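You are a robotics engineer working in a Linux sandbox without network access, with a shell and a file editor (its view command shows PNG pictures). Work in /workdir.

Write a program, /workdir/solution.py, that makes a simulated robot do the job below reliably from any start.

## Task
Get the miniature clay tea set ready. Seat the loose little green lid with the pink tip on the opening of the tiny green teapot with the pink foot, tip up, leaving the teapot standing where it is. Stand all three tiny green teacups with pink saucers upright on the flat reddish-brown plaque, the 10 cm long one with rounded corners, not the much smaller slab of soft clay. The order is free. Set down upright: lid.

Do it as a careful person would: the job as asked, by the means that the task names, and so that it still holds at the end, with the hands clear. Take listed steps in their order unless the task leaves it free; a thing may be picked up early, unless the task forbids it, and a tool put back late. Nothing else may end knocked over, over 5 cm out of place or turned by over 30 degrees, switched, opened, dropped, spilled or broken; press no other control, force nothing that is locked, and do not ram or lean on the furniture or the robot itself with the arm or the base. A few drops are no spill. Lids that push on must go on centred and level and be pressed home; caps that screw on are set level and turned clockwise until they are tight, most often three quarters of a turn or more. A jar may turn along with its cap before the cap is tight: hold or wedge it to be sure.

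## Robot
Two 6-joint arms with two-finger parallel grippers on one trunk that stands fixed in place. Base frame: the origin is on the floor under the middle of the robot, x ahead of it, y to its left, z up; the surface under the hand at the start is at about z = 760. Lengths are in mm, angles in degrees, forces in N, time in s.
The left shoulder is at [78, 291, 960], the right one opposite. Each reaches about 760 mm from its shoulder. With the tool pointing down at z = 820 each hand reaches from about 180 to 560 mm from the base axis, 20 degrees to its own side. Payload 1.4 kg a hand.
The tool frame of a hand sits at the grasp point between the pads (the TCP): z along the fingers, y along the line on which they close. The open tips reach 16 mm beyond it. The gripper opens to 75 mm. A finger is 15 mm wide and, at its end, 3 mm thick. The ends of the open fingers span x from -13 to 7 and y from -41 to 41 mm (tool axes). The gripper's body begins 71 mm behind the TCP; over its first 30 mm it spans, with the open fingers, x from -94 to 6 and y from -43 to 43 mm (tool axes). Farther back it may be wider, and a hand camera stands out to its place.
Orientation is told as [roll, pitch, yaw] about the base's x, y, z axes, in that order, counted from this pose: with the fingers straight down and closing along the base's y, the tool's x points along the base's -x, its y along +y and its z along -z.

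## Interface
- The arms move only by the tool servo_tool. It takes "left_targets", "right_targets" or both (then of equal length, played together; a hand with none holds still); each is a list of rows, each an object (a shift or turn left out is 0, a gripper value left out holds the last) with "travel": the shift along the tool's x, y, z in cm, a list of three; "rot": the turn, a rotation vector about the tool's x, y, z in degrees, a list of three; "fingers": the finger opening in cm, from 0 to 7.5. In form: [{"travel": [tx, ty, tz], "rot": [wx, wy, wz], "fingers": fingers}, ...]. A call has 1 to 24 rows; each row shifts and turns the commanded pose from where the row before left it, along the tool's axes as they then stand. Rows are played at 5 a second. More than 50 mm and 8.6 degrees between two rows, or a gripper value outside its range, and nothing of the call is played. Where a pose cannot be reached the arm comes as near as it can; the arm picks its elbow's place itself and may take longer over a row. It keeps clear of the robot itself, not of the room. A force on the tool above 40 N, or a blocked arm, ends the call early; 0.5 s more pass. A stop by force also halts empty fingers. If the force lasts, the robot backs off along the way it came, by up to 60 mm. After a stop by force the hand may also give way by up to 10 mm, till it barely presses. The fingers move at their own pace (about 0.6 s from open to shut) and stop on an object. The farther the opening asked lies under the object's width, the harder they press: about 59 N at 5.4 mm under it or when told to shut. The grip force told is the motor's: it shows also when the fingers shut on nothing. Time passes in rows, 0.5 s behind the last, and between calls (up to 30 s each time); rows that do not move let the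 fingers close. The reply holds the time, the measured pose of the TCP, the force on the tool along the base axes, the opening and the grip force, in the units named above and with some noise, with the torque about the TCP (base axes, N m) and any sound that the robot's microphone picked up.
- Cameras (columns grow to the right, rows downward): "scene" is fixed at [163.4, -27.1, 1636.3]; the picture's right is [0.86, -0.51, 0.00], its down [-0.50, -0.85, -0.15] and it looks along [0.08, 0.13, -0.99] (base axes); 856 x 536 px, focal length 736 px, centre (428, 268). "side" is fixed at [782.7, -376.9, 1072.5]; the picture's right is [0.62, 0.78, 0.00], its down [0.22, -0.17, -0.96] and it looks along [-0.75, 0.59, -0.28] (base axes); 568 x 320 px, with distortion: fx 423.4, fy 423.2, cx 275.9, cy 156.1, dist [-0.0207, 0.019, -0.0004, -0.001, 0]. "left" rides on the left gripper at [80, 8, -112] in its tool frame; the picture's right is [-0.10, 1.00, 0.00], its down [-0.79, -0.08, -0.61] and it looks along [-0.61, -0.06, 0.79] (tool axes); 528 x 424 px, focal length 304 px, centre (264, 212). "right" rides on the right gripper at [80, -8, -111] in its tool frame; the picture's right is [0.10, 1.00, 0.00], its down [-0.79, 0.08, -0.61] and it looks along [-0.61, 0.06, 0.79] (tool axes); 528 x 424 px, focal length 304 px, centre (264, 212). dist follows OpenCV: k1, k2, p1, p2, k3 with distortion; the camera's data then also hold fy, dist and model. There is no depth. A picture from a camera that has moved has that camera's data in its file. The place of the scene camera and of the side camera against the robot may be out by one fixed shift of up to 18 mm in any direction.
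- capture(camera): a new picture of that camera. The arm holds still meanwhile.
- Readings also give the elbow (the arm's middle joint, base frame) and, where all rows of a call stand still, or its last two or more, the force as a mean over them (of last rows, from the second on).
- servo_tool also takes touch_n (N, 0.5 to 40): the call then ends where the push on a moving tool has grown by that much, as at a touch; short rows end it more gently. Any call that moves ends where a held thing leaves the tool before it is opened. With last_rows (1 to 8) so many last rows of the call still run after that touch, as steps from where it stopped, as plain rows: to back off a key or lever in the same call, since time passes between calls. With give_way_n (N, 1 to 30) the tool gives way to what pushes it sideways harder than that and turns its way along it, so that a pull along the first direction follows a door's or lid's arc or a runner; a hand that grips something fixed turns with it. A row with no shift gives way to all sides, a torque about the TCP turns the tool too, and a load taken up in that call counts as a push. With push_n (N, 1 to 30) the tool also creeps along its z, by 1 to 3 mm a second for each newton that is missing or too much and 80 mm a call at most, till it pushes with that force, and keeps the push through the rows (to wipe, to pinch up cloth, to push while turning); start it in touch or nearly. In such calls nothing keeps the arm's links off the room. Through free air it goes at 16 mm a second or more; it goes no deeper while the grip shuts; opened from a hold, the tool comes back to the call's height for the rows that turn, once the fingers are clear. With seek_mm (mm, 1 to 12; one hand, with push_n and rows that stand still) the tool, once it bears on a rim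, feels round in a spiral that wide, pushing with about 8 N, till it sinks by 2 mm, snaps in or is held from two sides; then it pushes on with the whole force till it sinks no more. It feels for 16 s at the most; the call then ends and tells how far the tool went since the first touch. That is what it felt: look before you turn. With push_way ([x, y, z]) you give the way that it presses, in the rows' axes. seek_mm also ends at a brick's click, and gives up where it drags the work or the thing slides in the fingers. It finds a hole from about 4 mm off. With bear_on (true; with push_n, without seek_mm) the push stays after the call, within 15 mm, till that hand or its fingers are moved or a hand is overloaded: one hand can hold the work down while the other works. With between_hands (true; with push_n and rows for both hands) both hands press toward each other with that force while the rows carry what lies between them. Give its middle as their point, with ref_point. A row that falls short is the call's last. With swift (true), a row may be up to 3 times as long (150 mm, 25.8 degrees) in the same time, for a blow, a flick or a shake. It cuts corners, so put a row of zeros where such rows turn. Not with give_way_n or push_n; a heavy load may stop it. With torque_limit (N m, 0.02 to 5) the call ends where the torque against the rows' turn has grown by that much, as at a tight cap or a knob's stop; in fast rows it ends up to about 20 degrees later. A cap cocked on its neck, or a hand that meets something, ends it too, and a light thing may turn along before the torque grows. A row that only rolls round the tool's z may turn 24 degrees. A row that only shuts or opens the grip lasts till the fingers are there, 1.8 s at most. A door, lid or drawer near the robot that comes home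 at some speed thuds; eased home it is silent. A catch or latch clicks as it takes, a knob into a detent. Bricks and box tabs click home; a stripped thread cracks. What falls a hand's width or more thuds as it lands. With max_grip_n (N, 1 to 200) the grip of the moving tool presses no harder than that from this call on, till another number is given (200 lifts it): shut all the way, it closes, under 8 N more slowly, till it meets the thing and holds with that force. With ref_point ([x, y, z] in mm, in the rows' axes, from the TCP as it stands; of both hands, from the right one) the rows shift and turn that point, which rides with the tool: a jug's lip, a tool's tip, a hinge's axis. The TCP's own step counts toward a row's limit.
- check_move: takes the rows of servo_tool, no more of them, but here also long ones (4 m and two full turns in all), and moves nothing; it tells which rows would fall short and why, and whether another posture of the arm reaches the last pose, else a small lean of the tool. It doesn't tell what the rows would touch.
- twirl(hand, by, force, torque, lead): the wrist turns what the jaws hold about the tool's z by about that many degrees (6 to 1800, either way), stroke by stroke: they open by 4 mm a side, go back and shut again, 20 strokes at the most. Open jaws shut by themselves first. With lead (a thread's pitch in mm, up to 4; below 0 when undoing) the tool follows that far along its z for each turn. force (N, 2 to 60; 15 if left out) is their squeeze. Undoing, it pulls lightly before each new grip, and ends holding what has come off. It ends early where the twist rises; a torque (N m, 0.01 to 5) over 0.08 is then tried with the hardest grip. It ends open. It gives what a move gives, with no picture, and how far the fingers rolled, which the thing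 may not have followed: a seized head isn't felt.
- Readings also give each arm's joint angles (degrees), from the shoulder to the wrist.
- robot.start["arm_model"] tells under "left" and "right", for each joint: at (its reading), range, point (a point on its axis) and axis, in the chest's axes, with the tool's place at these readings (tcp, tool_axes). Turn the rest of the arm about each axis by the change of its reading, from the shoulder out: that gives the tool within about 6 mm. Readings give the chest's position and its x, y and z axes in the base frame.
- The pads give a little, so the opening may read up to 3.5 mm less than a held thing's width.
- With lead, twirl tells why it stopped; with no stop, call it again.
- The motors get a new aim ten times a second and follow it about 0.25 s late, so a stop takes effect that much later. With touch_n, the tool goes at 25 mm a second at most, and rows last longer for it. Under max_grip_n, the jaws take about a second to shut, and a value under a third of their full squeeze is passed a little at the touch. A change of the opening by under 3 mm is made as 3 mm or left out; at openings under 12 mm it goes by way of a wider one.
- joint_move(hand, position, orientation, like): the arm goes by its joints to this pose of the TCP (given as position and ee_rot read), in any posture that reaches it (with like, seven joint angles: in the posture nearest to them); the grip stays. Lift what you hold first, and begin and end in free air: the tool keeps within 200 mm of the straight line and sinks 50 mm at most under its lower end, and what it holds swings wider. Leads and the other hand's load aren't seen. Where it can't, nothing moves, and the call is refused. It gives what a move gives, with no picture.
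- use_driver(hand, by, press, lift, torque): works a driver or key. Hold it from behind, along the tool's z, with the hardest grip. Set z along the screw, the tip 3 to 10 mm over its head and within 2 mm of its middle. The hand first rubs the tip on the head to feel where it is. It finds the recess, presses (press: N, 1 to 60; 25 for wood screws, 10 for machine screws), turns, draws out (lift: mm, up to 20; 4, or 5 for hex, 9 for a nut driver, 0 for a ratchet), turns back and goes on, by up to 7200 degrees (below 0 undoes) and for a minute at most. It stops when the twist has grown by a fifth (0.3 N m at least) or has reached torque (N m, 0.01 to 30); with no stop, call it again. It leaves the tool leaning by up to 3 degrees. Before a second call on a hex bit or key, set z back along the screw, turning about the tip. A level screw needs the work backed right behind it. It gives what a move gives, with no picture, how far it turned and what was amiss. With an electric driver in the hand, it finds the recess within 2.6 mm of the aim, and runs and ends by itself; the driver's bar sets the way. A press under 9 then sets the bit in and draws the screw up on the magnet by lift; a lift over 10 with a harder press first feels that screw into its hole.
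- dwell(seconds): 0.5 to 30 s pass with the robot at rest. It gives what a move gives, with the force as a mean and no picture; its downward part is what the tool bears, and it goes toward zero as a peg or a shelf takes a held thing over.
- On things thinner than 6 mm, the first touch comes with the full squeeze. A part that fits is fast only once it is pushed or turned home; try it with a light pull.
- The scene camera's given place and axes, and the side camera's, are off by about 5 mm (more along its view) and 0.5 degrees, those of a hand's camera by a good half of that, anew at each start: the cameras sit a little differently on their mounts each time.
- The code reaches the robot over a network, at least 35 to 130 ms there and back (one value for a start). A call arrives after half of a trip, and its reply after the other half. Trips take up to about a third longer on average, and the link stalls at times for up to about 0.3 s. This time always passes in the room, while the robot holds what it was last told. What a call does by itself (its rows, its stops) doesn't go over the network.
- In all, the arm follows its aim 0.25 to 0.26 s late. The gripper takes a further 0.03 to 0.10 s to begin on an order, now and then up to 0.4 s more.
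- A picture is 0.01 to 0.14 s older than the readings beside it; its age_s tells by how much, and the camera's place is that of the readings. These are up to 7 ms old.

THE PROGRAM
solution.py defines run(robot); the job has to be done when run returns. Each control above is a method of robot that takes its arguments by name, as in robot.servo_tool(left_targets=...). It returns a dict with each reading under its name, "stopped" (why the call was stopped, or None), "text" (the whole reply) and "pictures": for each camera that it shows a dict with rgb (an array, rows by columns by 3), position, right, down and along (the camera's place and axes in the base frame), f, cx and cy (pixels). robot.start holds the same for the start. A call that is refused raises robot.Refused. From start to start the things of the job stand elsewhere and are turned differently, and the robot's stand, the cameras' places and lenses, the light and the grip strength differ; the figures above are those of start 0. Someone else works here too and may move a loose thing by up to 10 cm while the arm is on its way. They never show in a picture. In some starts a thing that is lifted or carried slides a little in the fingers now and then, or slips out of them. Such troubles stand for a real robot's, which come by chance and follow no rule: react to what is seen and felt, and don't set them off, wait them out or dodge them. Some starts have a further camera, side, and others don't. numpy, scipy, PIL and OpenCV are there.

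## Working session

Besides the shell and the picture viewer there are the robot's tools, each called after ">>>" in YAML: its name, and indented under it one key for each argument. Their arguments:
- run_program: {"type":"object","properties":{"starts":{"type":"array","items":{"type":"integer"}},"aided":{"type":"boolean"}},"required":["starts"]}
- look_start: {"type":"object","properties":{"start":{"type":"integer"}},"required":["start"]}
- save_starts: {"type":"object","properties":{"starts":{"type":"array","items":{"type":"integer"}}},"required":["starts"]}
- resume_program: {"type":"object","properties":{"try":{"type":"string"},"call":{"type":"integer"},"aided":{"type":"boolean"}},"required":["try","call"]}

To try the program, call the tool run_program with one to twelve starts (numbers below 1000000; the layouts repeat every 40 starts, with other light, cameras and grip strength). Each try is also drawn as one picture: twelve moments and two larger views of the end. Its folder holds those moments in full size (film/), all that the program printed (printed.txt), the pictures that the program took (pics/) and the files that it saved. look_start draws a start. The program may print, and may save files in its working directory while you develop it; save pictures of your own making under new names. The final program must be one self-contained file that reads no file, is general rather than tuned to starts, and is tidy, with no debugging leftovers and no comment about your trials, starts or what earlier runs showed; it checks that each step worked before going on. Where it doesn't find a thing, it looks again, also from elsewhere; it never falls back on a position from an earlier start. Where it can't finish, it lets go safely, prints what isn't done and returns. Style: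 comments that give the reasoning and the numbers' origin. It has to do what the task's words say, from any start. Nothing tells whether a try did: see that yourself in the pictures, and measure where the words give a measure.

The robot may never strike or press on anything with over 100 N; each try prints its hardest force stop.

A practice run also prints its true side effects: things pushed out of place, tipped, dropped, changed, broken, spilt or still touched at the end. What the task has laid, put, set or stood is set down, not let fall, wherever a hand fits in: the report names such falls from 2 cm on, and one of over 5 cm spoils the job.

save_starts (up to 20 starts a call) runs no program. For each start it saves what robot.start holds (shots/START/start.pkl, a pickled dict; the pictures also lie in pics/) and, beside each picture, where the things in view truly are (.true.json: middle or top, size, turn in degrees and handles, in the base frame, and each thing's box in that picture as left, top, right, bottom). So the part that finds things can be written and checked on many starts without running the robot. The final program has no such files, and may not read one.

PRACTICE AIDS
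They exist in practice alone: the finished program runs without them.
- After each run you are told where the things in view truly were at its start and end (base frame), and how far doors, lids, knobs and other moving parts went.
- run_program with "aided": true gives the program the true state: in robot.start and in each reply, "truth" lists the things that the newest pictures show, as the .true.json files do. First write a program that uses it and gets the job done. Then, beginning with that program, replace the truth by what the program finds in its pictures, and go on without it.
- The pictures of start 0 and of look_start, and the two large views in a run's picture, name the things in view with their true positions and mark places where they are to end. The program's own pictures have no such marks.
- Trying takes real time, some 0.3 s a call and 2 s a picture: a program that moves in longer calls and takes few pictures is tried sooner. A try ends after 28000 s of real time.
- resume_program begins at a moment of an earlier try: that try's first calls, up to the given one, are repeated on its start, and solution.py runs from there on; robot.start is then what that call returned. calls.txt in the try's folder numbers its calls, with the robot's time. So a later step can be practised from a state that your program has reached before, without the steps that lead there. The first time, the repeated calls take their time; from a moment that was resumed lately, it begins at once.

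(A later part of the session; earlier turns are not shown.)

```bash
cd /workdir; cat > tr.py <<'EOF'
import json,glob,pickle
def truth(s):
    out={}
    for f in sorted(glob.glob(f'shots/{s}/pics/*.true.json')):
        for t in json.load(open(f))['things']:
            if 'centre' in t:
                out[(t['name'],tuple(t['centre']))]=t
    return list(out.values())
if __name__=='__main__':
    names={}
    for s in range(40):
        T=truth(s)
        d=pickle.load(open(f'shots/{s}/start.pkl','rb'))
        print('==',s,list(d['pictures']),d['left_position'],d['right_position'],d['chest position'], d['chest axes'][0])
        for t in T:
            names.setdefault(t['name'],[]).append(s)
            if any(k in t['name'] for k in ('teapot','teacup','plaque','tray','slab')):
                print('   ',t['name'][:20],t['centre'],t['size'],t['yaw'],t['tilt'],t['foot_top_z'])
    for k,v in names.items(): print(k,len(v))
EOF
python3 tr.py
```

```text
== 0 ['scene', 'right', 'left', 'side'] [290.2, 164.6, 976.6] [370.0, -135.1, 939.5] [-0.2, -0.1, 960.0] [1.0, -0.0002, 0.0]
    clay teapot lid [258.0, 226.0, 766.0] [12.0, 12.0, 13.0] 67.0 0 [760.0, 773.0]
    clay teapot [381.0, 160.0, 771.0] [34.0, 24.0, 23.0] -77.0 0 [760.0, 783.0]
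    clay teacup with pre [420.0, -43.0, 770.0] [18.0, 16.0, 12.0] 47.0 0 [764.0, 776.0]
    clay teacup with pre [415.0, -86.0, 769.0] [17.0, 15.0, 11.0] -128.0 0 [764.0, 775.0]
    clay teacup with pre [368.0, -68.0, 765.0] [18.0, 15.0, 10.0] 169.0 0 [760.0, 770.0]
    small wooden tray [415.0, -85.0, 764.0] [110.0, 70.0, 9.0] -90.0 0 [760.0, 769.0]
    clay base plaque [280.0, 50.0, 763.0] [100.0, 70.0, 6.0] -90.0 0 [760.0, 766.0]
== 1 ['scene', 'right', 'left', 'side'] [346.9, 188.8, 939.5] [325.8, -74.7, 939.3] [0.1, -0.0, 960.0] [1.0, -0.0002, 0.0]
    clay teapot lid [402.0, 162.0, 766.0] [12.0, 12.0, 13.0] -135.0 0 [760.0, 773.0]
    clay teapot [483.0, 263.0, 771.0] [34.0, 24.0, 23.0] 35.0 0 [760.0, 783.0]
    clay teacup with pre [488.0, -129.0, 770.0] [18.0, 16.0, 12.0] -64.0 0 [764.0, 776.0]
    clay teacup with pre [465.0, -86.0, 769.0] [17.0, 15.0, 11.0] -128.0 0 [764.0, 775.0]
    clay teacup with pre [443.0, -46.0, 769.0] [18.0, 15.0, 10.0] -55.0 0 [764.0, 774.0]
    clay base plaque [330.0, 50.0, 763.0] [100.0, 70.0, 6.0] -90.0 0 [760.0, 766.0]
    small wooden tray [465.0, -85.0, 764.0] [110.0, 70.0, 9.0] -90.0 0 [760.0, 769.0]
== 2 ['scene', 'right', 'left', 'side'] [312.1, 113.2, 998.0] [365.2, -147.5, 939.7] [-0.0, -0.1, 960.1] [1.0, -0.0002, 0.0]
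    clay teapot lid [265.0, 170.0, 766.0] [12.0, 12.0, 13.0] 169.0 0 [760.0, 773.0]
    clay teapot [465.0, 160.0, 771.0] [34.0, 24.0, 23.0] 34.0 0 [760.0, 783.0]
    clay teacup with pre [463.0, -128.0, 770.0] [18.0, 16.0, 12.0] 124.0 0 [764.0, 776.0]
    clay teacup with pre [465.0, -86.0, 769.0] [17.0, 15.0, 11.0] -128.0 0 [764.0, 775.0]
    clay teacup with pre [485.0, -52.0, 769.0] [18.0, 15.0, 10.0] 160.0 0 [764.0, 774.0]
    small wooden tray [465.0, -85.0, 764.0] [110.0, 70.0, 9.0] -90.0 0 [760.0, 769.0]
    clay base plaque [330.0, 50.0, 763.0] [100.0, 70.0, 6.0] -90.0 0 [760.0, 766.0]
== 3 ['scene', 'right', 'left', 'side'] [242.8, 485.6, 991.5] [319.2, -86.7, 939.3] [-0.0, 0.2, 960.2] [1.0, 0.0, 0.0]
    clay teapot lid [344.0, 304.0, 766.0] [12.0, 12.0, 13.0] -150.0 0 [760.0, 773.0]
    clay teapot [488.0, 203.0, 771.0] [34.0, 24.0, 23.0] 126.0 0 [760.0, 783.0]
    clay teacup with pre [455.0, -123.0, 770.0] [18.0, 16.0, 12.0] 120.0 0 [764.0, 776.0]
    clay teacup with pre [465.0, -86.0, 769.0] [17.0, 15.0, 11.0] -128.0 0 [764.0, 775.0]
    clay teacup with pre [462.0, -54.0, 769.0] [18.0, 15.0, 10.0] -78.0 0 [764.0, 774.0]
    clay base plaque [330.0, 50.0, 763.0] [100.0, 70.0, 6.0] -90.0 0 [760.0, 766.0]
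    small wooden tray [465.0, -85.0, 764.0] [110.0, 70.0, 9.0] -90.0 0 [760.0, 769.0]
== 4 ['scene', 'right', 'left', 'side'] [334.2, 209.8, 939.0] [324.7, -70.9, 939.7] [0.1, -0.1, 960.1] [1.0, 0.0, 0.0]
    clay teapot lid [406.0, 313.0, 766.0] [12.0, 12.0, 13.0] -165.0 0 [760.0, 773.0]
    clay teapot [563.0, 165.0, 771.0] [34.0, 24.0, 23.0] -169.0 0 [760.0, 783.0]
    clay teacup with pre [503.0, -121.0, 770.0] [18.0, 16.0, 12.0] -80.0 0 [764.0, 776.0]
    clay teacup with pre [515.0, -86.0, 769.0] [17.0, 15.0, 11.0] -128.0 0 [764.0, 775.0]
    clay teacup with pre [495.0, -45.0, 769.0] [18.0, 15.0, 10.0] 51.0 0 [764.0, 774.0]
    clay base plaque [380.0, 50.0, 763.0] [100.0, 70.0, 6.0] -90.0 0 [760.0, 766.0]
    small wooden tray [515.0, -85.0, 764.0] [110.0, 70.0, 9.0] -90.0 0 [760.0, 769.0]
== 5 ['scene', 'right', 'left', 'side'] [294.7, 156.9, 982.5] [263.6, -71.2, 993.4] [0.1, 0.1, 960.0] [1.0, -0.0002, 0.0]
    clay teapot lid [292.0, 144.0, 766.0] [12.0, 12.0, 13.0] -147.0 0 [760.0, 773.0]
    clay teapot [461.0, 197.0, 771.0] [34.0, 24.0, 23.0] 175.0 0 [760.0, 783.0]
    clay teacup with pre [451.0, -130.0, 770.0] [18.0, 16.0, 12.0] -77.0 0 [764.0, 776.0]
    clay teacup with pre [465.0, -86.0, 769.0] [17.0, 15.0, 11.0] -128.0 0 [764.0, 775.0]
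    clay teacup with pre [442.0, -44.0, 769.0] [18.0, 15.0, 10.0] -7.0 0 [764.0, 774.0]
    clay base plaque [330.0, 50.0, 763.0] [100.0, 70.0, 6.0] -90.0 0 [760.0, 766.0]
    small wooden tray [465.0, -85.0, 764.0] [110.0, 70.0, 9.0] -90.0 0 [760.0, 769.0]
== 6 ['scene', 'right', 'left', 'side'] [314.2, 114.6, 987.8] [258.8, -84.8, 1015.5] [0.1, -0.1, 959.8] [1.0, -0.0002, 0.0]
    clay teapot lid [382.0, 157.0, 766.0] [12.0, 12.0, 13.0] 104.0 0 [760.0, 773.0]
    clay teapot [516.0, 135.0, 771.0] [34.0, 24.0, 23.0] 9.0 0 [760.0, 783.0]
    clay teacup with pre [465.0, -122.0, 770.0] [18.0, 16.0, 12.0] -172.0 0 [764.0, 776.0]
    clay teacup with pre [465.0, -86.0, 769.0] [17.0, 15.0, 11.0] -128.0 0 [764.0, 775.0]
    clay teacup with pre [455.0, -41.0, 769.0] [18.0, 15.0, 10.0] 146.0 0 [764.0, 774.0]
    clay base plaque [330.0, 50.0, 763.0] [100.0, 70.0, 6.0] -90.0 0 [760.0, 766.0]
== 7 ['scene', 'right', 'left', 'side'] [302.1, 253.2, 1027.0] [269.3, -43.8, 939.2] [-0.0, 0.1, 960.0] [1.0, -0.0002, 0.0]
    clay teapot lid [303.0, 242.0, 766.0] [12.0, 12.0, 13.0] -40.0 0 [760.0, 773.0]
    clay teapot [482.0, 303.0, 771.0] [34.0, 24.0, 23.0] 118.0 0 [760.0, 783.0]
    clay teacup with pre [462.0, -68.0, 770.0] [18.0, 16.0, 12.0] -70.0 0 [764.0, 776.0]
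    clay teacup with pre [465.0, -36.0, 769.0] [17.0, 15.0, 11.0] -128.0 0 [764.0, 775.0]
    clay teacup with pre [462.0, -4.0, 769.0] [18.0, 15.0, 10.0] -78.0 0 [764.0, 774.0]
    clay base plaque [330.0, 100.0, 763.0] [100.0, 70.0, 6.0] -90.0 0 [760.0, 766.0]
    small wooden tray [465.0, -35.0, 764.0] [110.0, 70.0, 9.0] -90.0 0 [760.0, 769.0]
== 8 ['scene', 'right', 'left', 'side'] [335.9, 210.0, 939.2] [263.9, -61.9, 971.3] [0.1, -0.1, 960.0] [1.0, -0.0002, 0.0]
    clay teapot lid [289.0, 317.0, 766.0] [12.0, 12.0, 13.0] -19.0 0 [760.0, 773.0]
    clay teapot [386.0, 246.0, 771.0] [34.0, 24.0, 23.0] 2.0 0 [760.0, 783.0]
    clay teacup with pre [399.0, -79.0, 770.0] [18.0, 16.0, 12.0] -145.0 0 [764.0, 776.0]
    clay teacup with pre [415.0, -36.0, 769.0] [17.0, 15.0, 11.0] -128.0 0 [764.0, 775.0]
    clay teacup with pre [438.0, 3.0, 769.0] [18.0, 15.0, 10.0] 171.0 0 [764.0, 774.0]
    clay base plaque [280.0, 100.0, 763.0] [100.0, 70.0, 6.0] -90.0 0 [760.0, 766.0]
    small wooden tray [415.0, -35.0, 764.0] [110.0, 70.0, 9.0] -90.0 0 [760.0, 769.0]
== 9 ['scene', 'right', 'left', 'side'] [387.5, 199.5, 939.4] [317.3, -100.6, 939.9] [0.2, -0.1, 959.9] [1.0, 0.0, 0.0]
    clay teapot lid [289.0, 124.0, 766.0] [12.0, 12.0, 13.0] -97.0 0 [760.0, 773.0]
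    clay teapot [469.0, 253.0, 771.0] [34.0, 24.0, 23.0] -148.0 0 [760.0, 783.0]
    clay teacup with pre [431.0, -121.0, 770.0] [18.0, 16.0, 12.0] 41.0 0 [764.0, 776.0]
    clay teacup with pre [415.0, -86.0, 769.0] [17.0, 15.0, 11.0] -128.0 0 [764.0, 775.0]
    clay teacup with pre [408.0, -41.0, 769.0] [18.0, 15.0, 10.0] -161.0 0 [764.0, 774.0]
    small wooden tray [415.0, -85.0, 764.0] [110.0, 70.0, 9.0] -90.0 0 [760.0, 769.0]
== 10 ['scene', 'right', 'left', 'side'] [306.3, 131.4, 964.8] [315.1, -105.5, 961.4] [-0.0, 0.1, 960.0] [1.0, -0.0002, 0.0]
    clay teapot lid [391.0, 131.0, 766.0] [12.0, 12.0, 13.0] 125.0 0 [760.0, 773.0]
    clay teapot [417.0, 251.0, 771.0] [34.0, 24.0, 23.0] 64.0 0 [760.0, 783.0]
    clay teacup with pre [442.0, -121.0, 770.0] [18.0, 16.0, 12.0] -24.0 0 [764.0, 776.0]
    clay teacup with pre [465.0, -86.0, 769.0] [17.0, 15.0, 11.0] -128.0 0 [764.0, 775.0]
    clay teacup with pre [512.0, -45.0, 765.0] [18.0, 15.0, 10.0] 14.0 0 [760.0, 770.0]
    clay base plaque [330.0, 50.0, 763.0] [100.0, 70.0, 6.0] -90.0 0 [760.0, 766.0]
    small wooden tray [465.0, -85.0, 764.0] [110.0, 70.0, 9.0] -90.0 0 [760.0, 769.0]
== 11 ['scene', 'right', 'left', 'side'] [306.0, 136.2, 982.3] [359.2, -163.5, 939.7] [0.2, 0.1, 960.0] [1.0, -0.0002, 0.0]
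    clay teapot lid [394.0, 175.0, 766.0] [12.0, 12.0, 13.0] -39.0 0 [760.0, 773.0]
    clay teapot [492.0, 180.0, 771.0] [34.0, 24.0, 23.0] -55.0 0 [760.0, 783.0]
    clay teacup with pre [504.0, -172.0, 770.0] [18.0, 16.0, 12.0] 107.0 0 [764.0, 776.0]
    clay teacup with pre [515.0, -136.0, 769.0] [17.0, 15.0, 11.0] -128.0 0 [764.0, 775.0]
    clay teacup with pre [508.0, -96.0, 769.0] [18.0, 15.0, 10.0] 92.0 0 [764.0, 774.0]
    small wooden tray [515.0, -135.0, 764.0] [110.0, 70.0, 9.0] -90.0 0 [760.0, 769.0]
    clay base plaque [380.0, 0.0, 763.0] [100.0, 70.0, 6.0] -90.0 0 [760.0, 766.0]
== 12 ['scene', 'right', 'left', 'side'] [246.8, 483.0, 992.8] [264.5, -65.1, 973.5] [0.0, -0.0, 960.0] [1.0, -0.0002, 0.0]
    clay teapot lid [457.0, 272.0, 766.0] [12.0, 12.0, 13.0] 124.0 0 [760.0, 773.0]
    clay teapot [525.0, 245.0, 771.0] [34.0, 24.0, 23.0] 176.0 0 [760.0, 783.0]
    clay teacup with pre [539.0, -72.0, 770.0] [18.0, 16.0, 12.0] -29.0 0 [764.0, 776.0]
    clay teacup with pre [515.0, -36.0, 769.0] [17.0, 15.0, 11.0] -128.0 0 [764.0, 775.0]
    clay teacup with pre [540.0, 5.0, 769.0] [18.0, 15.0, 10.0] 54.0 0 [764.0, 774.0]
    clay base plaque [380.0, 100.0, 763.0] [100.0, 70.0, 6.0] -90.0 0 [760.0, 766.0]
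    small wooden tray [515.0, -35.0, 764.0] [110.0, 70.0, 9.0] -90.0 0 [760.0, 769.0]
== 13 ['scene', 'right', 'left', 'side'] [345.4, 190.6, 967.4] [323.0, -80.4, 939.4] [-0.1, -0.0, 959.9] [1.0, 0.0, 0.0]
    clay teapot lid [402.0, 251.0, 766.0] [12.0, 12.0, 13.0] -139.0 0 [760.0, 773.0]
    clay teapot [483.0, 247.0, 771.0] [34.0, 24.0, 23.0] -86.0 0 [760.0, 783.0]
    clay teacup with pre [533.0, -69.0, 770.0] [18.0, 16.0, 12.0] 7.0 0 [764.0, 776.0]
    clay teacup with pre [515.0, -36.0, 769.0] [17.0, 15.0, 11.0] -128.0 0 [764.0, 775.0]
    clay teacup with pre [525.0, 5.0, 769.0] [18.0, 15.0, 10.0] -119.0 0 [764.0, 774.0]
    clay base plaque [380.0, 100.0, 763.0] [100.0, 70.0, 6.0] -90.0 0 [760.0, 766.0]
    small wooden tray [515.0, -35.0, 764.0] [110.0, 70.0, 9.0] -90.0 0 [760.0, 769.0]
== 14 ['scene', 'right', 'left', 'side'] [257.1, 84.8, 1018.1] [293.3, -159.5, 982.1] [0.0, -0.1, 960.0] [1.0, -0.0002, 0.0]
    clay teapot lid [372.0, 229.0, 766.0] [12.0, 12.0, 13.0] 45.0 0 [760.0, 773.0]
    clay teapot [495.0, 97.0, 771.0] [34.0, 24.0, 23.0] 4.0 0 [760.0, 783.0]
    clay teacup with pre [453.0, -176.0, 770.0] [18.0, 16.0, 12.0] 56.0 0 [764.0, 776.0]
    clay teacup with pre [465.0, -136.0, 769.0] [17.0, 15.0, 11.0] -128.0 0 [764.0, 775.0]
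    clay teacup with pre [462.0, -104.0, 769.0] [18.0, 15.0, 10.0] -78.0 0 [764.0, 774.0]
    clay base plaque [330.0, 0.0, 763.0] [100.0, 70.0, 6.0] -90.0 0 [760.0, 766.0]
    small wooden tray [465.0, -135.0, 764.0] [110.0, 70.0, 9.0] -90.0 0 [760.0, 769.0]
== 15 ['scene', 'right', 'left', 'side'] [346.2, 188.0, 939.6] [324.1, -76.2, 939.6] [-0.1, 0.1, 959.9] [1.0, 0.0, 0.0]
    clay teapot lid [355.0, 184.0, 766.0] [12.0, 12.0, 13.0] 118.0 0 [760.0, 773.0]
    clay teapot [435.0, 170.0, 771.0] [34.0, 24.0, 23.0] 80.0 0 [760.0, 783.0]
    clay teacup with pre [444.0, 29.0, 766.0] [18.0, 16.0, 12.0] 180.0 0 [760.0, 772.0]
    clay teacup with pre [465.0, -36.0, 769.0] [17.0, 15.0, 11.0] -128.0 0 [764.0, 775.0]
    clay teacup with pre [441.0, -77.0, 769.0] [18.0, 15.0, 10.0] 180.0 0 [764.0, 774.0]
    clay base plaque [330.0, 100.0, 763.0] [100.0, 70.0, 6.0] -90.0 0 [760.0, 766.0]
    small wooden tray [465.0, -35.0, 764.0] [110.0, 70.0, 9.0] -90.0 0 [760.0, 769.0]
== 16 ['scene', 'right', 'left', 'side'] [296.6, 151.6, 1001.1] [254.2, -95.8, 1001.8] [-0.1, -0.2, 960.0] [1.0, -0.0002, 0.0]
    clay teapot lid [338.0, 139.0, 766.0] [12.0, 12.0, 13.0] 33.0 0 [760.0, 773.0]
    clay teapot [523.0, 219.0, 771.0] [34.0, 24.0, 23.0] 67.0 0 [760.0, 783.0]
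    clay teacup with pre [512.0, -118.0, 770.0] [18.0, 16.0, 12.0] -70.0 0 [764.0, 776.0]
    clay teacup with pre [515.0, -86.0, 769.0] [17.0, 15.0, 11.0] -128.0 0 [764.0, 775.0]
    clay teacup with pre [494.0, -46.0, 769.0] [18.0, 15.0, 10.0] -20.0 0 [764.0, 774.0]
    clay base plaque [380.0, 50.0, 763.0] [100.0, 70.0, 6.0] -90.0 0 [760.0, 766.0]
    small wooden tray [515.0, -85.0, 764.0] [110.0, 70.0, 9.0] -90.0 0 [760.0, 769.0]
== 17 ['scene', 'right', 'left', 'side'] [305.1, 135.9, 961.7] [264.2, -64.9, 984.2] [0.1, -0.1, 959.9] [1.0, -0.0002, 0.0]
    clay teapot lid [360.0, 259.0, 766.0] [12.0, 12.0, 13.0] 84.0 0 [760.0, 773.0]
    clay teapot [482.0, 164.0, 771.0] [34.0, 24.0, 23.0] -42.0 0 [760.0, 783.0]
    clay teacup with pre [462.0, -118.0, 770.0] [18.0, 16.0, 12.0] -70.0 0 [764.0, 776.0]
    clay teacup with pre [465.0, -86.0, 769.0] [17.0, 15.0, 11.0] -128.0 0 [764.0, 775.0]
    clay teacup with pre [462.0, -54.0, 769.0] [18.0, 15.0, 10.0] -78.0 0 [764.0, 774.0]
    clay base plaque [330.0, 50.0, 763.0] [100.0, 70.0, 6.0] -90.0 0 [760.0, 766.0]
    small wooden tray [465.0, -85.0, 764.0] [110.0, 70.0, 9.0] -90.0 0 [760.0, 769.0]
== 18 ['scene', 'right', 'left', 'side'] [300.4, 145.5, 967.1] [254.0, -97.5, 1008.1] [0.0, 0.1, 959.9] [1.0, -0.0002, 0.0]
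    clay teapot lid [370.0, 210.0, 766.0] [12.0, 12.0, 13.0] 33.0 0 [760.0, 773.0]
    clay teapot [481.0, 157.0, 771.0] [34.0, 24.0, 23.0] 10.0 0 [760.0, 783.0]
    clay teacup with pre [448.0, -125.0, 770.0] [18.0, 16.0, 12.0] 91.0 0 [764.0, 776.0]
    clay teacup with pre [465.0, -86.0, 769.0] [17.0, 15.0, 11.0] -128.0 0 [764.0, 775.0]
    clay teacup with pre [449.0, -44.0, 769.0] [18.0, 15.0, 10.0] -157.0 0 [764.0, 774.0]
    clay base plaque [330.0, 50.0, 763.0] [100.0, 70.0, 6.0] -90.0 0 [760.0, 766.0]
== 19 ['scene', 'right', 'left', 'side'] [324.7, 227.2, 973.3] [267.6, -53.0, 960.6] [-0.0, -0.1, 960.1] [1.0, -0.0002, 0.0]
    clay teapot lid [225.0, 222.0, 766.0] [12.0, 12.0, 13.0] 145.0 0 [760.0, 773.0]
    clay teapot [384.0, 306.0, 771.0] [34.0, 24.0, 23.0] -138.0 0 [760.0, 783.0]
    clay teacup with pre [430.0, -79.0, 770.0] [18.0, 16.0, 12.0] -154.0 0 [764.0, 776.0]
    clay teacup with pre [415.0, -36.0, 769.0] [17.0, 15.0, 11.0] -128.0 0 [764.0, 775.0]
    clay teacup with pre [391.0, 9.0, 769.0] [18.0, 15.0, 10.0] 154.0 0 [764.0, 774.0]
    clay base plaque [280.0, 100.0, 763.0] [100.0, 70.0, 6.0] -90.0 0 [760.0, 766.0]
    small wooden tray [415.0, -35.0, 764.0] [110.0, 70.0, 9.0] -90.0 0 [760.0, 769.0]
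== 20 ['scene', 'right', 'left', 'side'] [333.6, 210.4, 969.2] [321.7, -84.8, 939.6] [-0.0, 0.3, 960.0] [1.0, 0.0, 0.0]
    clay teapot lid [364.0, 189.0, 766.0] [12.0, 12.0, 13.0] 106.0 0 [760.0, 773.0]
    clay teapot [438.0, 307.0, 771.0] [34.0, 24.0, 23.0] 39.0 0 [760.0, 783.0]
    clay teacup with pre [487.0, -73.0, 770.0] [18.0, 16.0, 12.0] -68.0 0 [764.0, 776.0]
    clay teacup with pre [465.0, -36.0, 769.0] [17.0, 15.0, 11.0] -128.0 0 [764.0, 775.0]
    clay teacup with pre [462.0, -4.0, 769.0] [18.0, 15.0, 10.0] -78.0 0 [764.0, 774.0]
    small wooden tray [465.0, -35.0, 764.0] [110.0, 70.0, 9.0] -90.0 0 [760.0, 769.0]
    clay base plaque [330.0, 100.0, 763.0] [100.0, 70.0, 6.0] -90.0 0 [760.0, 766.0]
== 21 ['scene', 'right', 'left', 'side'] [306.5, 132.7, 1015.7] [355.8, -171.9, 939.8] [-0.1, 0.0, 959.9] [1.0, -0.0002, 0.0]
    clay teapot lid [351.0, 154.0, 766.0] [12.0, 12.0, 13.0] -54.0 0 [760.0, 773.0]
    clay teapot [421.0, 143.0, 771.0] [34.0, 24.0, 23.0] -179.0 0 [760.0, 783.0]
    clay teacup with pre [464.0, -129.0, 770.0] [18.0, 16.0, 12.0] -140.0 0 [764.0, 776.0]
    clay teacup with pre [465.0, -86.0, 769.0] [17.0, 15.0, 11.0] -128.0 0 [764.0, 775.0]
    clay teacup with pre [481.0, -46.0, 769.0] [18.0, 15.0, 10.0] -12.0 0 [764.0, 774.0]
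    small wooden tray [465.0, -85.0, 764.0] [110.0, 70.0, 9.0] -90.0 0 [760.0, 769.0]
== 22 ['scene', 'right', 'left', 'side'] [288.9, 268.8, 1031.0] [327.2, -64.7, 939.4] [-0.0, -0.0, 959.8] [1.0, -0.0002, 0.0]
    clay teapot lid [351.0, 366.0, 766.0] [12.0, 12.0, 13.0] -127.0 0 [760.0, 773.0]
    clay teapot [506.0, 304.0, 771.0] [34.0, 24.0, 23.0] -52.0 0 [760.0, 783.0]
    clay teacup with pre [462.0, -76.0, 770.0] [18.0, 16.0, 12.0] 60.0 0 [764.0, 776.0]
    clay teacup with pre [465.0, -36.0, 769.0] [17.0, 15.0, 11.0] -128.0 0 [764.0, 775.0]
    clay teacup with pre [456.0, -1.0, 769.0] [18.0, 15.0, 10.0] 115.0 0 [764.0, 774.0]
    small wooden tray [465.0, -35.0, 764.0] [110.0, 70.0, 9.0] -90.0 0 [760.0, 769.0]
    clay base plaque [330.0, 100.0, 763.0] [100.0, 70.0, 6.0] -90.0 0 [760.0, 766.0]
== 23 ['scene', 'right', 'left', 'side'] [337.4, 509.4, 941.2] [385.2, -199.7, 939.2] [-0.1, 0.1, 959.9] [1.0, -0.0002, 0.0]
    clay teapot lid [367.0, 152.0, 766.0] [12.0, 12.0, 13.0] 93.0 0 [760.0, 773.0]
    clay teapot [503.0, 110.0, 771.0] [34.0, 24.0, 23.0] 39.0 0 [760.0, 783.0]
    clay teacup with pre [524.0, -175.0, 770.0] [18.0, 16.0, 12.0] -141.0 0 [764.0, 776.0]
    clay teacup with pre [515.0, -136.0, 769.0] [17.0, 15.0, 11.0] -128.0 0 [764.0, 775.0]
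    clay teacup with pre [518.0, -95.0, 769.0] [18.0, 15.0, 10.0] 65.0 0 [764.0, 774.0]
    small wooden tray [515.0, -135.0, 764.0] [110.0, 70.0, 9.0] -90.0 0 [760.0, 769.0]
    clay base plaque [380.0, 0.0, 763.0] [100.0, 70.0, 6.0] -90.0 0 [760.0, 766.0]
== 24 ['scene', 'right', 'left', 'side'] [298.5, 150.9, 996.9] [301.9, -141.3, 973.1] [-0.2, -0.1, 959.9] [1.0, -0.0002, 0.0]
    clay teapot lid [350.0, 67.0, 766.0] [12.0, 12.0, 13.0] 38.0 0 [760.0, 773.0]
    clay teapot [437.0, 243.0, 771.0] [34.0, 24.0, 23.0] -36.0 0 [760.0, 783.0]
    clay teacup with pre [412.0, -118.0, 770.0] [18.0, 16.0, 12.0] -70.0 0 [764.0, 776.0]
    clay teacup with pre [415.0, -86.0, 769.0] [17.0, 15.0, 11.0] -128.0 0 [764.0, 775.0]
    clay teacup with pre [396.0, -42.0, 769.0] [18.0, 15.0, 10.0] -129.0 0 [764.0, 774.0]
    small wooden tray [415.0, -85.0, 764.0] [110.0, 70.0, 9.0] -90.0 0 [760.0, 769.0]
    clay base plaque [280.0, 50.0, 763.0] [100.0, 70.0, 6.0] -90.0 0 [760.0, 766.0]
== 25 ['scene', 'right', 'left', 'side'] [387.1, 242.1, 939.4] [268.2, -56.1, 1003.0] [-0.0, 0.1, 960.2] [1.0, -0.0002, 0.0]
    clay teapot lid [375.0, 281.0, 766.0] [12.0, 12.0, 13.0] -137.0 0 [760.0, 773.0]
    clay teapot [571.0, 226.0, 771.0] [34.0, 24.0, 23.0] 33.0 0 [760.0, 783.0]
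    clay teacup with pre [494.0, -122.0, 770.0] [18.0, 16.0, 12.0] 115.0 0 [764.0, 776.0]
    clay teacup with pre [515.0, -86.0, 769.0] [17.0, 15.0, 11.0] -128.0 0 [764.0, 775.0]
    clay teacup with pre [500.0, -46.0, 769.0] [18.0, 15.0, 10.0] 166.0 0 [764.0, 774.0]
    clay base plaque [380.0, 50.0, 763.0] [100.0, 70.0, 6.0] -90.0 0 [760.0, 766.0]
== 26 ['scene', 'right', 'left', 'side'] [318.0, 100.5, 940.2] [311.3, -119.8, 968.1] [0.1, -0.1, 960.1] [1.0, -0.0002, 0.0]
    clay teapot lid [372.0, 136.0, 766.0] [12.0, 12.0, 13.0] 115.0 0 [760.0, 773.0]
    clay teapot [554.0, 208.0, 771.0] [34.0, 24.0, 23.0] -12.0 0 [760.0, 783.0]
    clay teacup with pre [492.0, -174.0, 770.0] [18.0, 16.0, 12.0] 139.0 0 [764.0, 776.0]
    clay teacup with pre [515.0, -136.0, 769.0] [17.0, 15.0, 11.0] -128.0 0 [764.0, 775.0]
    clay teacup with pre [535.0, -96.0, 769.0] [18.0, 15.0, 10.0] 92.0 0 [764.0, 774.0]
    clay base plaque [380.0, 0.0, 763.0] [100.0, 70.0, 6.0] -90.0 0 [760.0, 766.0]
    small wooden tray [515.0, -135.0, 764.0] [110.0, 70.0, 9.0] -90.0 0 [760.0, 769.0]
== 27 ['scene', 'right', 'left', 'side'] [340.0, 198.9, 938.8] [315.8, -97.2, 976.0] [0.1, -0.1, 960.0] [1.0, 0.0, 0.0]
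    clay teapot lid [404.0, 202.0, 766.0] [12.0, 12.0, 13.0] -33.0 0 [760.0, 773.0]
    clay teapot [485.0, 294.0, 771.0] [34.0, 24.0, 23.0] 146.0 0 [760.0, 783.0]
    clay teacup with pre [472.0, -80.0, 770.0] [18.0, 16.0, 12.0] -99.0 0 [764.0, 776.0]
    clay teacup with pre [465.0, -36.0, 769.0] [17.0, 15.0, 11.0] -128.0 0 [764.0, 775.0]
    clay teacup with pre [489.0, -1.0, 769.0] [18.0, 15.0, 10.0] -80.0 0 [764.0, 774.0]
    clay base plaque [330.0, 100.0, 763.0] [100.0, 70.0, 6.0] -90.0 0 [760.0, 766.0]
    small wooden tray [465.0, -35.0, 764.0] [110.0, 70.0, 9.0] -90.0 0 [760.0, 769.0]
== 28 ['scene', 'right', 'left', 'side'] [316.8, 101.0, 939.8] [304.2, -136.4, 975.3] [-0.1, -0.0, 960.1] [1.0, -0.0002, 0.0]
    clay teapot lid [281.0, 212.0, 766.0] [12.0, 12.0, 13.0] 113.0 0 [760.0, 773.0]
    clay teapot [383.0, 89.0, 771.0] [34.0, 24.0, 23.0] -39.0 0 [760.0, 783.0]
    clay teacup with pre [430.0, -173.0, 770.0] [18.0, 16.0, 12.0] -18.0 0 [764.0, 776.0]
    clay teacup with pre [415.0, -136.0, 769.0] [17.0, 15.0, 11.0] -128.0 0 [764.0, 775.0]
    clay teacup with pre [436.0, -96.0, 769.0] [18.0, 15.0, 10.0] -171.0 0 [764.0, 774.0]
    clay base plaque [280.0, 0.0, 763.0] [100.0, 70.0, 6.0] -90.0 0 [760.0, 766.0]
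    small wooden tray [415.0, -135.0, 764.0] [110.0, 70.0, 9.0] -90.0 0 [760.0, 769.0]
== 29 ['scene', 'right', 'left', 'side'] [287.4, 169.6, 1023.2] [318.4, -88.2, 939.2] [0.1, -0.1, 959.8] [1.0, 0.0, 0.0]
    clay teapot lid [292.0, 235.0, 766.0] [12.0, 12.0, 13.0] 67.0 0 [760.0, 773.0]
    clay teapot [496.0, 281.0, 771.0] [34.0, 24.0, 23.0] 81.0 0 [760.0, 783.0]
    clay teacup with pre [411.0, -77.0, 770.0] [18.0, 16.0, 12.0] -120.0 0 [764.0, 776.0]
    clay teacup with pre [415.0, -36.0, 769.0] [17.0, 15.0, 11.0] -128.0 0 [764.0, 775.0]
    clay teacup with pre [412.0, -4.0, 769.0] [18.0, 15.0, 10.0] -78.0 0 [764.0, 774.0]
    small wooden tray [415.0, -35.0, 764.0] [110.0, 70.0, 9.0] -90.0 0 [760.0, 769.0]
    clay base plaque [280.0, 100.0, 763.0] [100.0, 70.0, 6.0] -90.0 0 [760.0, 766.0]
== 30 ['scene', 'right', 'left', 'side'] [285.7, 171.8, 986.1] [266.1, -59.1, 975.0] [0.0, 0.0, 960.0] [1.0, -0.0002, 0.0]
    clay teapot lid [359.0, 229.0, 766.0] [12.0, 12.0, 13.0] 172.0 0 [760.0, 773.0]
    clay teapot [583.0, 299.0, 771.0] [34.0, 24.0, 23.0] 159.0 0 [760.0, 783.0]
    clay teacup with pre [512.0, -68.0, 770.0] [18.0, 16.0, 12.0] -70.0 0 [764.0, 776.0]
    clay teacup with pre [515.0, -36.0, 769.0] [17.0, 15.0, 11.0] -128.0 0 [764.0, 775.0]
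    clay teacup with pre [558.0, -13.0, 765.0] [18.0, 15.0, 10.0] -98.0 0 [760.0, 770.0]
    clay base plaque [380.0, 100.0, 763.0] [100.0, 70.0, 6.0] -90.0 0 [760.0, 766.0]
    small wooden tray [515.0, -35.0, 764.0] [110.0, 70.0, 9.0] -90.0 0 [760.0, 769.0]
== 31 ['scene', 'right', 'left', 'side'] [244.6, 482.1, 1003.5] [326.0, -72.4, 939.7] [0.1, 0.2, 960.0] [1.0, -0.0002, 0.0]
    clay teapot lid [369.0, 259.0, 766.0] [12.0, 12.0, 13.0] -23.0 0 [760.0, 773.0]
    clay teapot [508.0, 245.0, 771.0] [34.0, 24.0, 23.0] 145.0 0 [760.0, 783.0]
    clay teacup with pre [534.0, -130.0, 770.0] [18.0, 16.0, 12.0] -107.0 0 [764.0, 776.0]
    clay teacup with pre [515.0, -86.0, 769.0] [17.0, 15.0, 11.0] -128.0 0 [764.0, 775.0]
    clay teacup with pre [512.0, -54.0, 769.0] [18.0, 15.0, 10.0] -78.0 0 [764.0, 774.0]
    clay base plaque [380.0, 50.0, 763.0] [100.0, 70.0, 6.0] -90.0 0 [760.0, 766.0]
    small wooden tray [515.0, -85.0, 764.0] [110.0, 70.0, 9.0] -90.0 0 [760.0, 769.0]
== 32 ['scene', 'right', 'left', 'side'] [357.9, 224.6, 938.6] [318.1, -99.7, 982.4] [-0.2, -0.0, 959.8] [1.0, -0.0002, 0.0]
    clay teapot lid [331.0, 292.0, 766.0] [12.0, 12.0, 13.0] 44.0 0 [760.0, 773.0]
    clay teapot [434.0, 211.0, 771.0] [34.0, 24.0, 23.0] -72.0 0 [760.0, 783.0]
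    clay teacup with pre [480.0, -118.0, 770.0] [18.0, 16.0, 12.0] -173.0 0 [764.0, 776.0]
    clay teacup with pre [465.0, -86.0, 769.0] [17.0, 15.0, 11.0] -128.0 0 [764.0, 775.0]
    clay teacup with pre [449.0, -50.0, 769.0] [18.0, 15.0, 10.0] 5.0 0 [764.0, 774.0]
    clay base plaque [330.0, 50.0, 763.0] [100.0, 70.0, 6.0] -90.0 0 [760.0, 766.0]
    small wooden tray [465.0, -85.0, 764.0] [110.0, 70.0, 9.0] -90.0 0 [760.0, 769.0]
== 33 ['scene', 'right', 'left', 'side'] [338.7, 203.2, 966.5] [264.1, -68.4, 984.2] [0.1, -0.0, 960.0] [1.0, -0.0002, 0.0]
    clay teapot lid [273.0, 294.0, 766.0] [12.0, 12.0, 13.0] 37.0 0 [760.0, 773.0]
    clay teapot [368.0, 112.0, 771.0] [34.0, 24.0, 23.0] 167.0 0 [760.0, 783.0]
    clay teacup with pre [433.0, -123.0, 770.0] [18.0, 16.0, 12.0] -63.0 0 [764.0, 776.0]
    clay teacup with pre [415.0, -86.0, 769.0] [17.0, 15.0, 11.0] -128.0 0 [764.0, 775.0]
    clay teacup with pre [406.0, -41.0, 769.0] [18.0, 15.0, 10.0] 121.0 0 [764.0, 774.0]
    clay base plaque [280.0, 50.0, 763.0] [100.0, 70.0, 6.0] -90.0 0 [760.0, 766.0]
    small wooden tray [415.0, -85.0, 764.0] [110.0, 70.0, 9.0] -90.0 0 [760.0, 769.0]
== 34 ['scene', 'right', 'left', 'side'] [313.3, 109.8, 939.6] [316.4, -104.3, 979.2] [-0.1, -0.1, 960.0] [1.0, -0.0002, 0.0]
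    clay teapot lid [398.0, 156.0, 766.0] [12.0, 12.0, 13.0] -13.0 0 [760.0, 773.0]
    clay teapot [529.0, 201.0, 771.0] [34.0, 24.0, 23.0] 47.0 0 [760.0, 783.0]
    clay teacup with pre [482.0, -177.0, 770.0] [18.0, 16.0, 12.0] -41.0 0 [764.0, 776.0]
    clay teacup with pre [465.0, -136.0, 769.0] [17.0, 15.0, 11.0] -128.0 0 [764.0, 775.0]
    clay teacup with pre [478.0, -98.0, 769.0] [18.0, 15.0, 10.0] -145.0 0 [764.0, 774.0]
    clay base plaque [330.0, 0.0, 763.0] [100.0, 70.0, 6.0] -90.0 0 [760.0, 766.0]
    small wooden tray [465.0, -135.0, 764.0] [110.0, 70.0, 9.0] -90.0 0 [760.0, 769.0]
== 35 ['scene', 'right', 'left', 'side'] [274.1, 576.5, 940.3] [269.6, -34.6, 939.7] [0.1, 0.2, 960.0] [1.0, -0.0002, 0.0]
    clay teapot lid [400.0, 366.0, 766.0] [12.0, 12.0, 13.0] -100.0 0 [760.0, 773.0]
    clay teapot [507.0, 245.0, 771.0] [34.0, 24.0, 23.0] 70.0 0 [760.0, 783.0]
    clay teacup with pre [512.0, -68.0, 770.0] [18.0, 16.0, 12.0] -70.0 0 [764.0, 776.0]
    clay teacup with pre [515.0, -36.0, 769.0] [17.0, 15.0, 11.0] -128.0 0 [764.0, 775.0]
    clay teacup with pre [500.0, 2.0, 769.0] [18.0, 15.0, 10.0] 14.0 0 [764.0, 774.0]
    clay base plaque [380.0, 100.0, 763.0] [100.0, 70.0, 6.0] -90.0 0 [760.0, 766.0]
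    small wooden tray [515.0, -35.0, 764.0] [110.0, 70.0, 9.0] -90.0 0 [760.0, 769.0]
== 36 ['scene', 'right', 'left', 'side'] [261.8, 83.3, 993.3] [312.5, -112.9, 939.5] [-0.0, 0.1, 960.1] [1.0, -0.0002, 0.0]
    clay teapot lid [325.0, 97.0, 766.0] [12.0, 12.0, 13.0] 70.0 0 [760.0, 773.0]
    clay teapot [550.0, 214.0, 771.0] [34.0, 24.0, 23.0] -19.0 0 [760.0, 783.0]
    clay teacup with pre [527.0, -172.0, 770.0] [18.0, 16.0, 12.0] -1.0 0 [764.0, 776.0]
    clay teacup with pre [515.0, -136.0, 769.0] [17.0, 15.0, 11.0] -128.0 0 [764.0, 775.0]
    clay teacup with pre [527.0, -97.0, 769.0] [18.0, 15.0, 10.0] 79.0 0 [764.0, 774.0]
    clay base plaque [380.0, 0.0, 763.0] [100.0, 70.0, 6.0] -90.0 0 [760.0, 766.0]
    small wooden tray [515.0, -135.0, 764.0] [110.0, 70.0, 9.0] -90.0 0 [760.0, 769.0]
== 37 ['scene', 'right', 'left', 'side'] [363.9, 155.2, 940.1] [303.0, -138.3, 975.8] [-0.1, -0.2, 959.8] [1.0, -0.0002, 0.0]
    clay teapot lid [402.0, 162.0, 766.0] [12.0, 12.0, 13.0] -29.0 0 [760.0, 773.0]
    clay teapot [481.0, 160.0, 771.0] [34.0, 24.0, 23.0] 9.0 0 [760.0, 783.0]
    clay teacup with pre [451.0, -126.0, 770.0] [18.0, 16.0, 12.0] 113.0 0 [764.0, 776.0]
    clay teacup with pre [465.0, -86.0, 769.0] [17.0, 15.0, 11.0] -128.0 0 [764.0, 775.0]
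    clay teacup with pre [482.0, -44.0, 769.0] [18.0, 15.0, 10.0] 74.0 0 [764.0, 774.0]
    clay base plaque [330.0, 50.0, 763.0] [100.0, 70.0, 6.0] -90.0 0 [760.0, 766.0]
== 38 ['scene', 'right', 'left', 'side'] [315.5, 107.2, 940.1] [348.0, -184.6, 939.1] [0.1, 0.1, 960.1] [1.0, -0.0002, 0.0]
    clay teapot lid [353.0, 113.0, 766.0] [12.0, 12.0, 13.0] 58.0 0 [760.0, 773.0]
    clay teapot [506.0, 187.0, 771.0] [34.0, 24.0, 23.0] 91.0 0 [760.0, 783.0]
    clay teacup with pre [495.0, -175.0, 770.0] [18.0, 16.0, 12.0] 148.0 0 [764.0, 776.0]
    clay teacup with pre [515.0, -136.0, 769.0] [17.0, 15.0, 11.0] -128.0 0 [764.0, 775.0]
    clay teacup with pre [512.0, -104.0, 769.0] [18.0, 15.0, 10.0] -78.0 0 [764.0, 774.0]
    clay base plaque [380.0, 0.0, 763.0] [100.0, 70.0, 6.0] -90.0 0 [760.0, 766.0]
    small wooden tray [515.0, -135.0, 764.0] [110.0, 70.0, 9.0] -90.0 0 [760.0, 769.0]
== 39 ['scene', 'right', 'left', 'side'] [393.5, 211.4, 941.2] [318.2, -98.8, 939.7] [0.2, 0.0, 960.1] [1.0, 0.0, 0.0]
    clay teapot lid [245.0, 229.0, 766.0] [12.0, 12.0, 13.0] 107.0 0 [760.0, 773.0]
    clay teapot [517.0, 224.0, 771.0] [34.0, 24.0, 23.0] 155.0 0 [760.0, 783.0]
    clay teacup with pre [454.0, -122.0, 770.0] [18.0, 16.0, 12.0] 19.0 0 [764.0, 776.0]
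    clay teacup with pre [465.0, -86.0, 769.0] [17.0, 15.0, 11.0] -128.0 0 [764.0, 775.0]
    clay teacup with pre [442.0, -44.0, 769.0] [18.0, 15.0, 10.0] 9.0 0 [764.0, 774.0]
    small wooden tray [465.0, -85.0, 764.0] [110.0, 70.0, 9.0] -90.0 0 [760.0, 769.0]
    clay base plaque [330.0, 50.0, 763.0] [100.0, 70.0, 6.0] -90.0 0 [760.0, 766.0]
clay teapot lid 40
clay teapot 40
clay teacup with pressed-on saucer 120
small wooden tray 36
clay plate 53
clay cooking stove 23
clay griddle 12
clay water well 6
clay flatbread 14
clay base plaque 38
clay tree 1
clay water pitcher 4
orange clay figurine 36
clay ox 34
clay watermelon half 54
clay watermelon 26
clay strawberry 18
clay lemon 9
clay fruit cart 11
clay apple 3
clay orange 8
blue clay figurine 5
clay doll 4
clay plum 1
display board 1
pink clay figurine 1
white work tile 1
pea of soft clay 1
```

```bash
cd /workdir; cat > mont.py <<'EOF'
import sys,cv2,numpy as np
def montage(ims,cols,out,labels=None):
    h=max(i.shape[0] for i in ims); w=max(i.shape[1] for i in ims)
    rows=(len(ims)+cols-1)//cols
    M=np.zeros((rows*h,cols*w,3),np.uint8)
    for k,i in enumerate(ims):
        i=i.copy()
        if labels: cv2.putText(i,str(labels[k]),(3,14),0,0.5,(255,255,255),1)
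        M[k//cols*h:k//cols*h+i.shape[0],k%cols*w:k%cols*w+i.shape[1]]=i
    cv2.imwrite(out,M)
EOF
mkdir -p v; python3 -c "
from mont import *
montage([cv2.imread(f'shots/{s}/pics/000_scene.png') for s in (1,3,4,7)],2,'v/a.png',(1,3,4,7))
import json
ims=[]
for name in ('clay teapot','clay teapot lid','clay teacup with pressed-on saucer'):
  n=0
  for s in range(40):
    for c in ('left','right'):
      for t in json.load(open(f'shots/{s}/pics/000_{c}.true.json'))['things']:
        if t['name']==name and 'box' in t and n<16:
            b=t['box'];x=(b[0]+b[2])//2;y=(b[1]+b[3])//2
            if min(x,y)<20 or x>508: continue
            im=cv2.imread(f'shots/{s}/pics/000_{c}.png')[y-20:y+20,x-20:x+20]
            ims.append(cv2.resize(im,None,fx=5,fy=5,interpolation=cv2.INTER_CUBIC));n+=1
montage(ims,8,'v/b.png')
"
```

```text
(no output)
```

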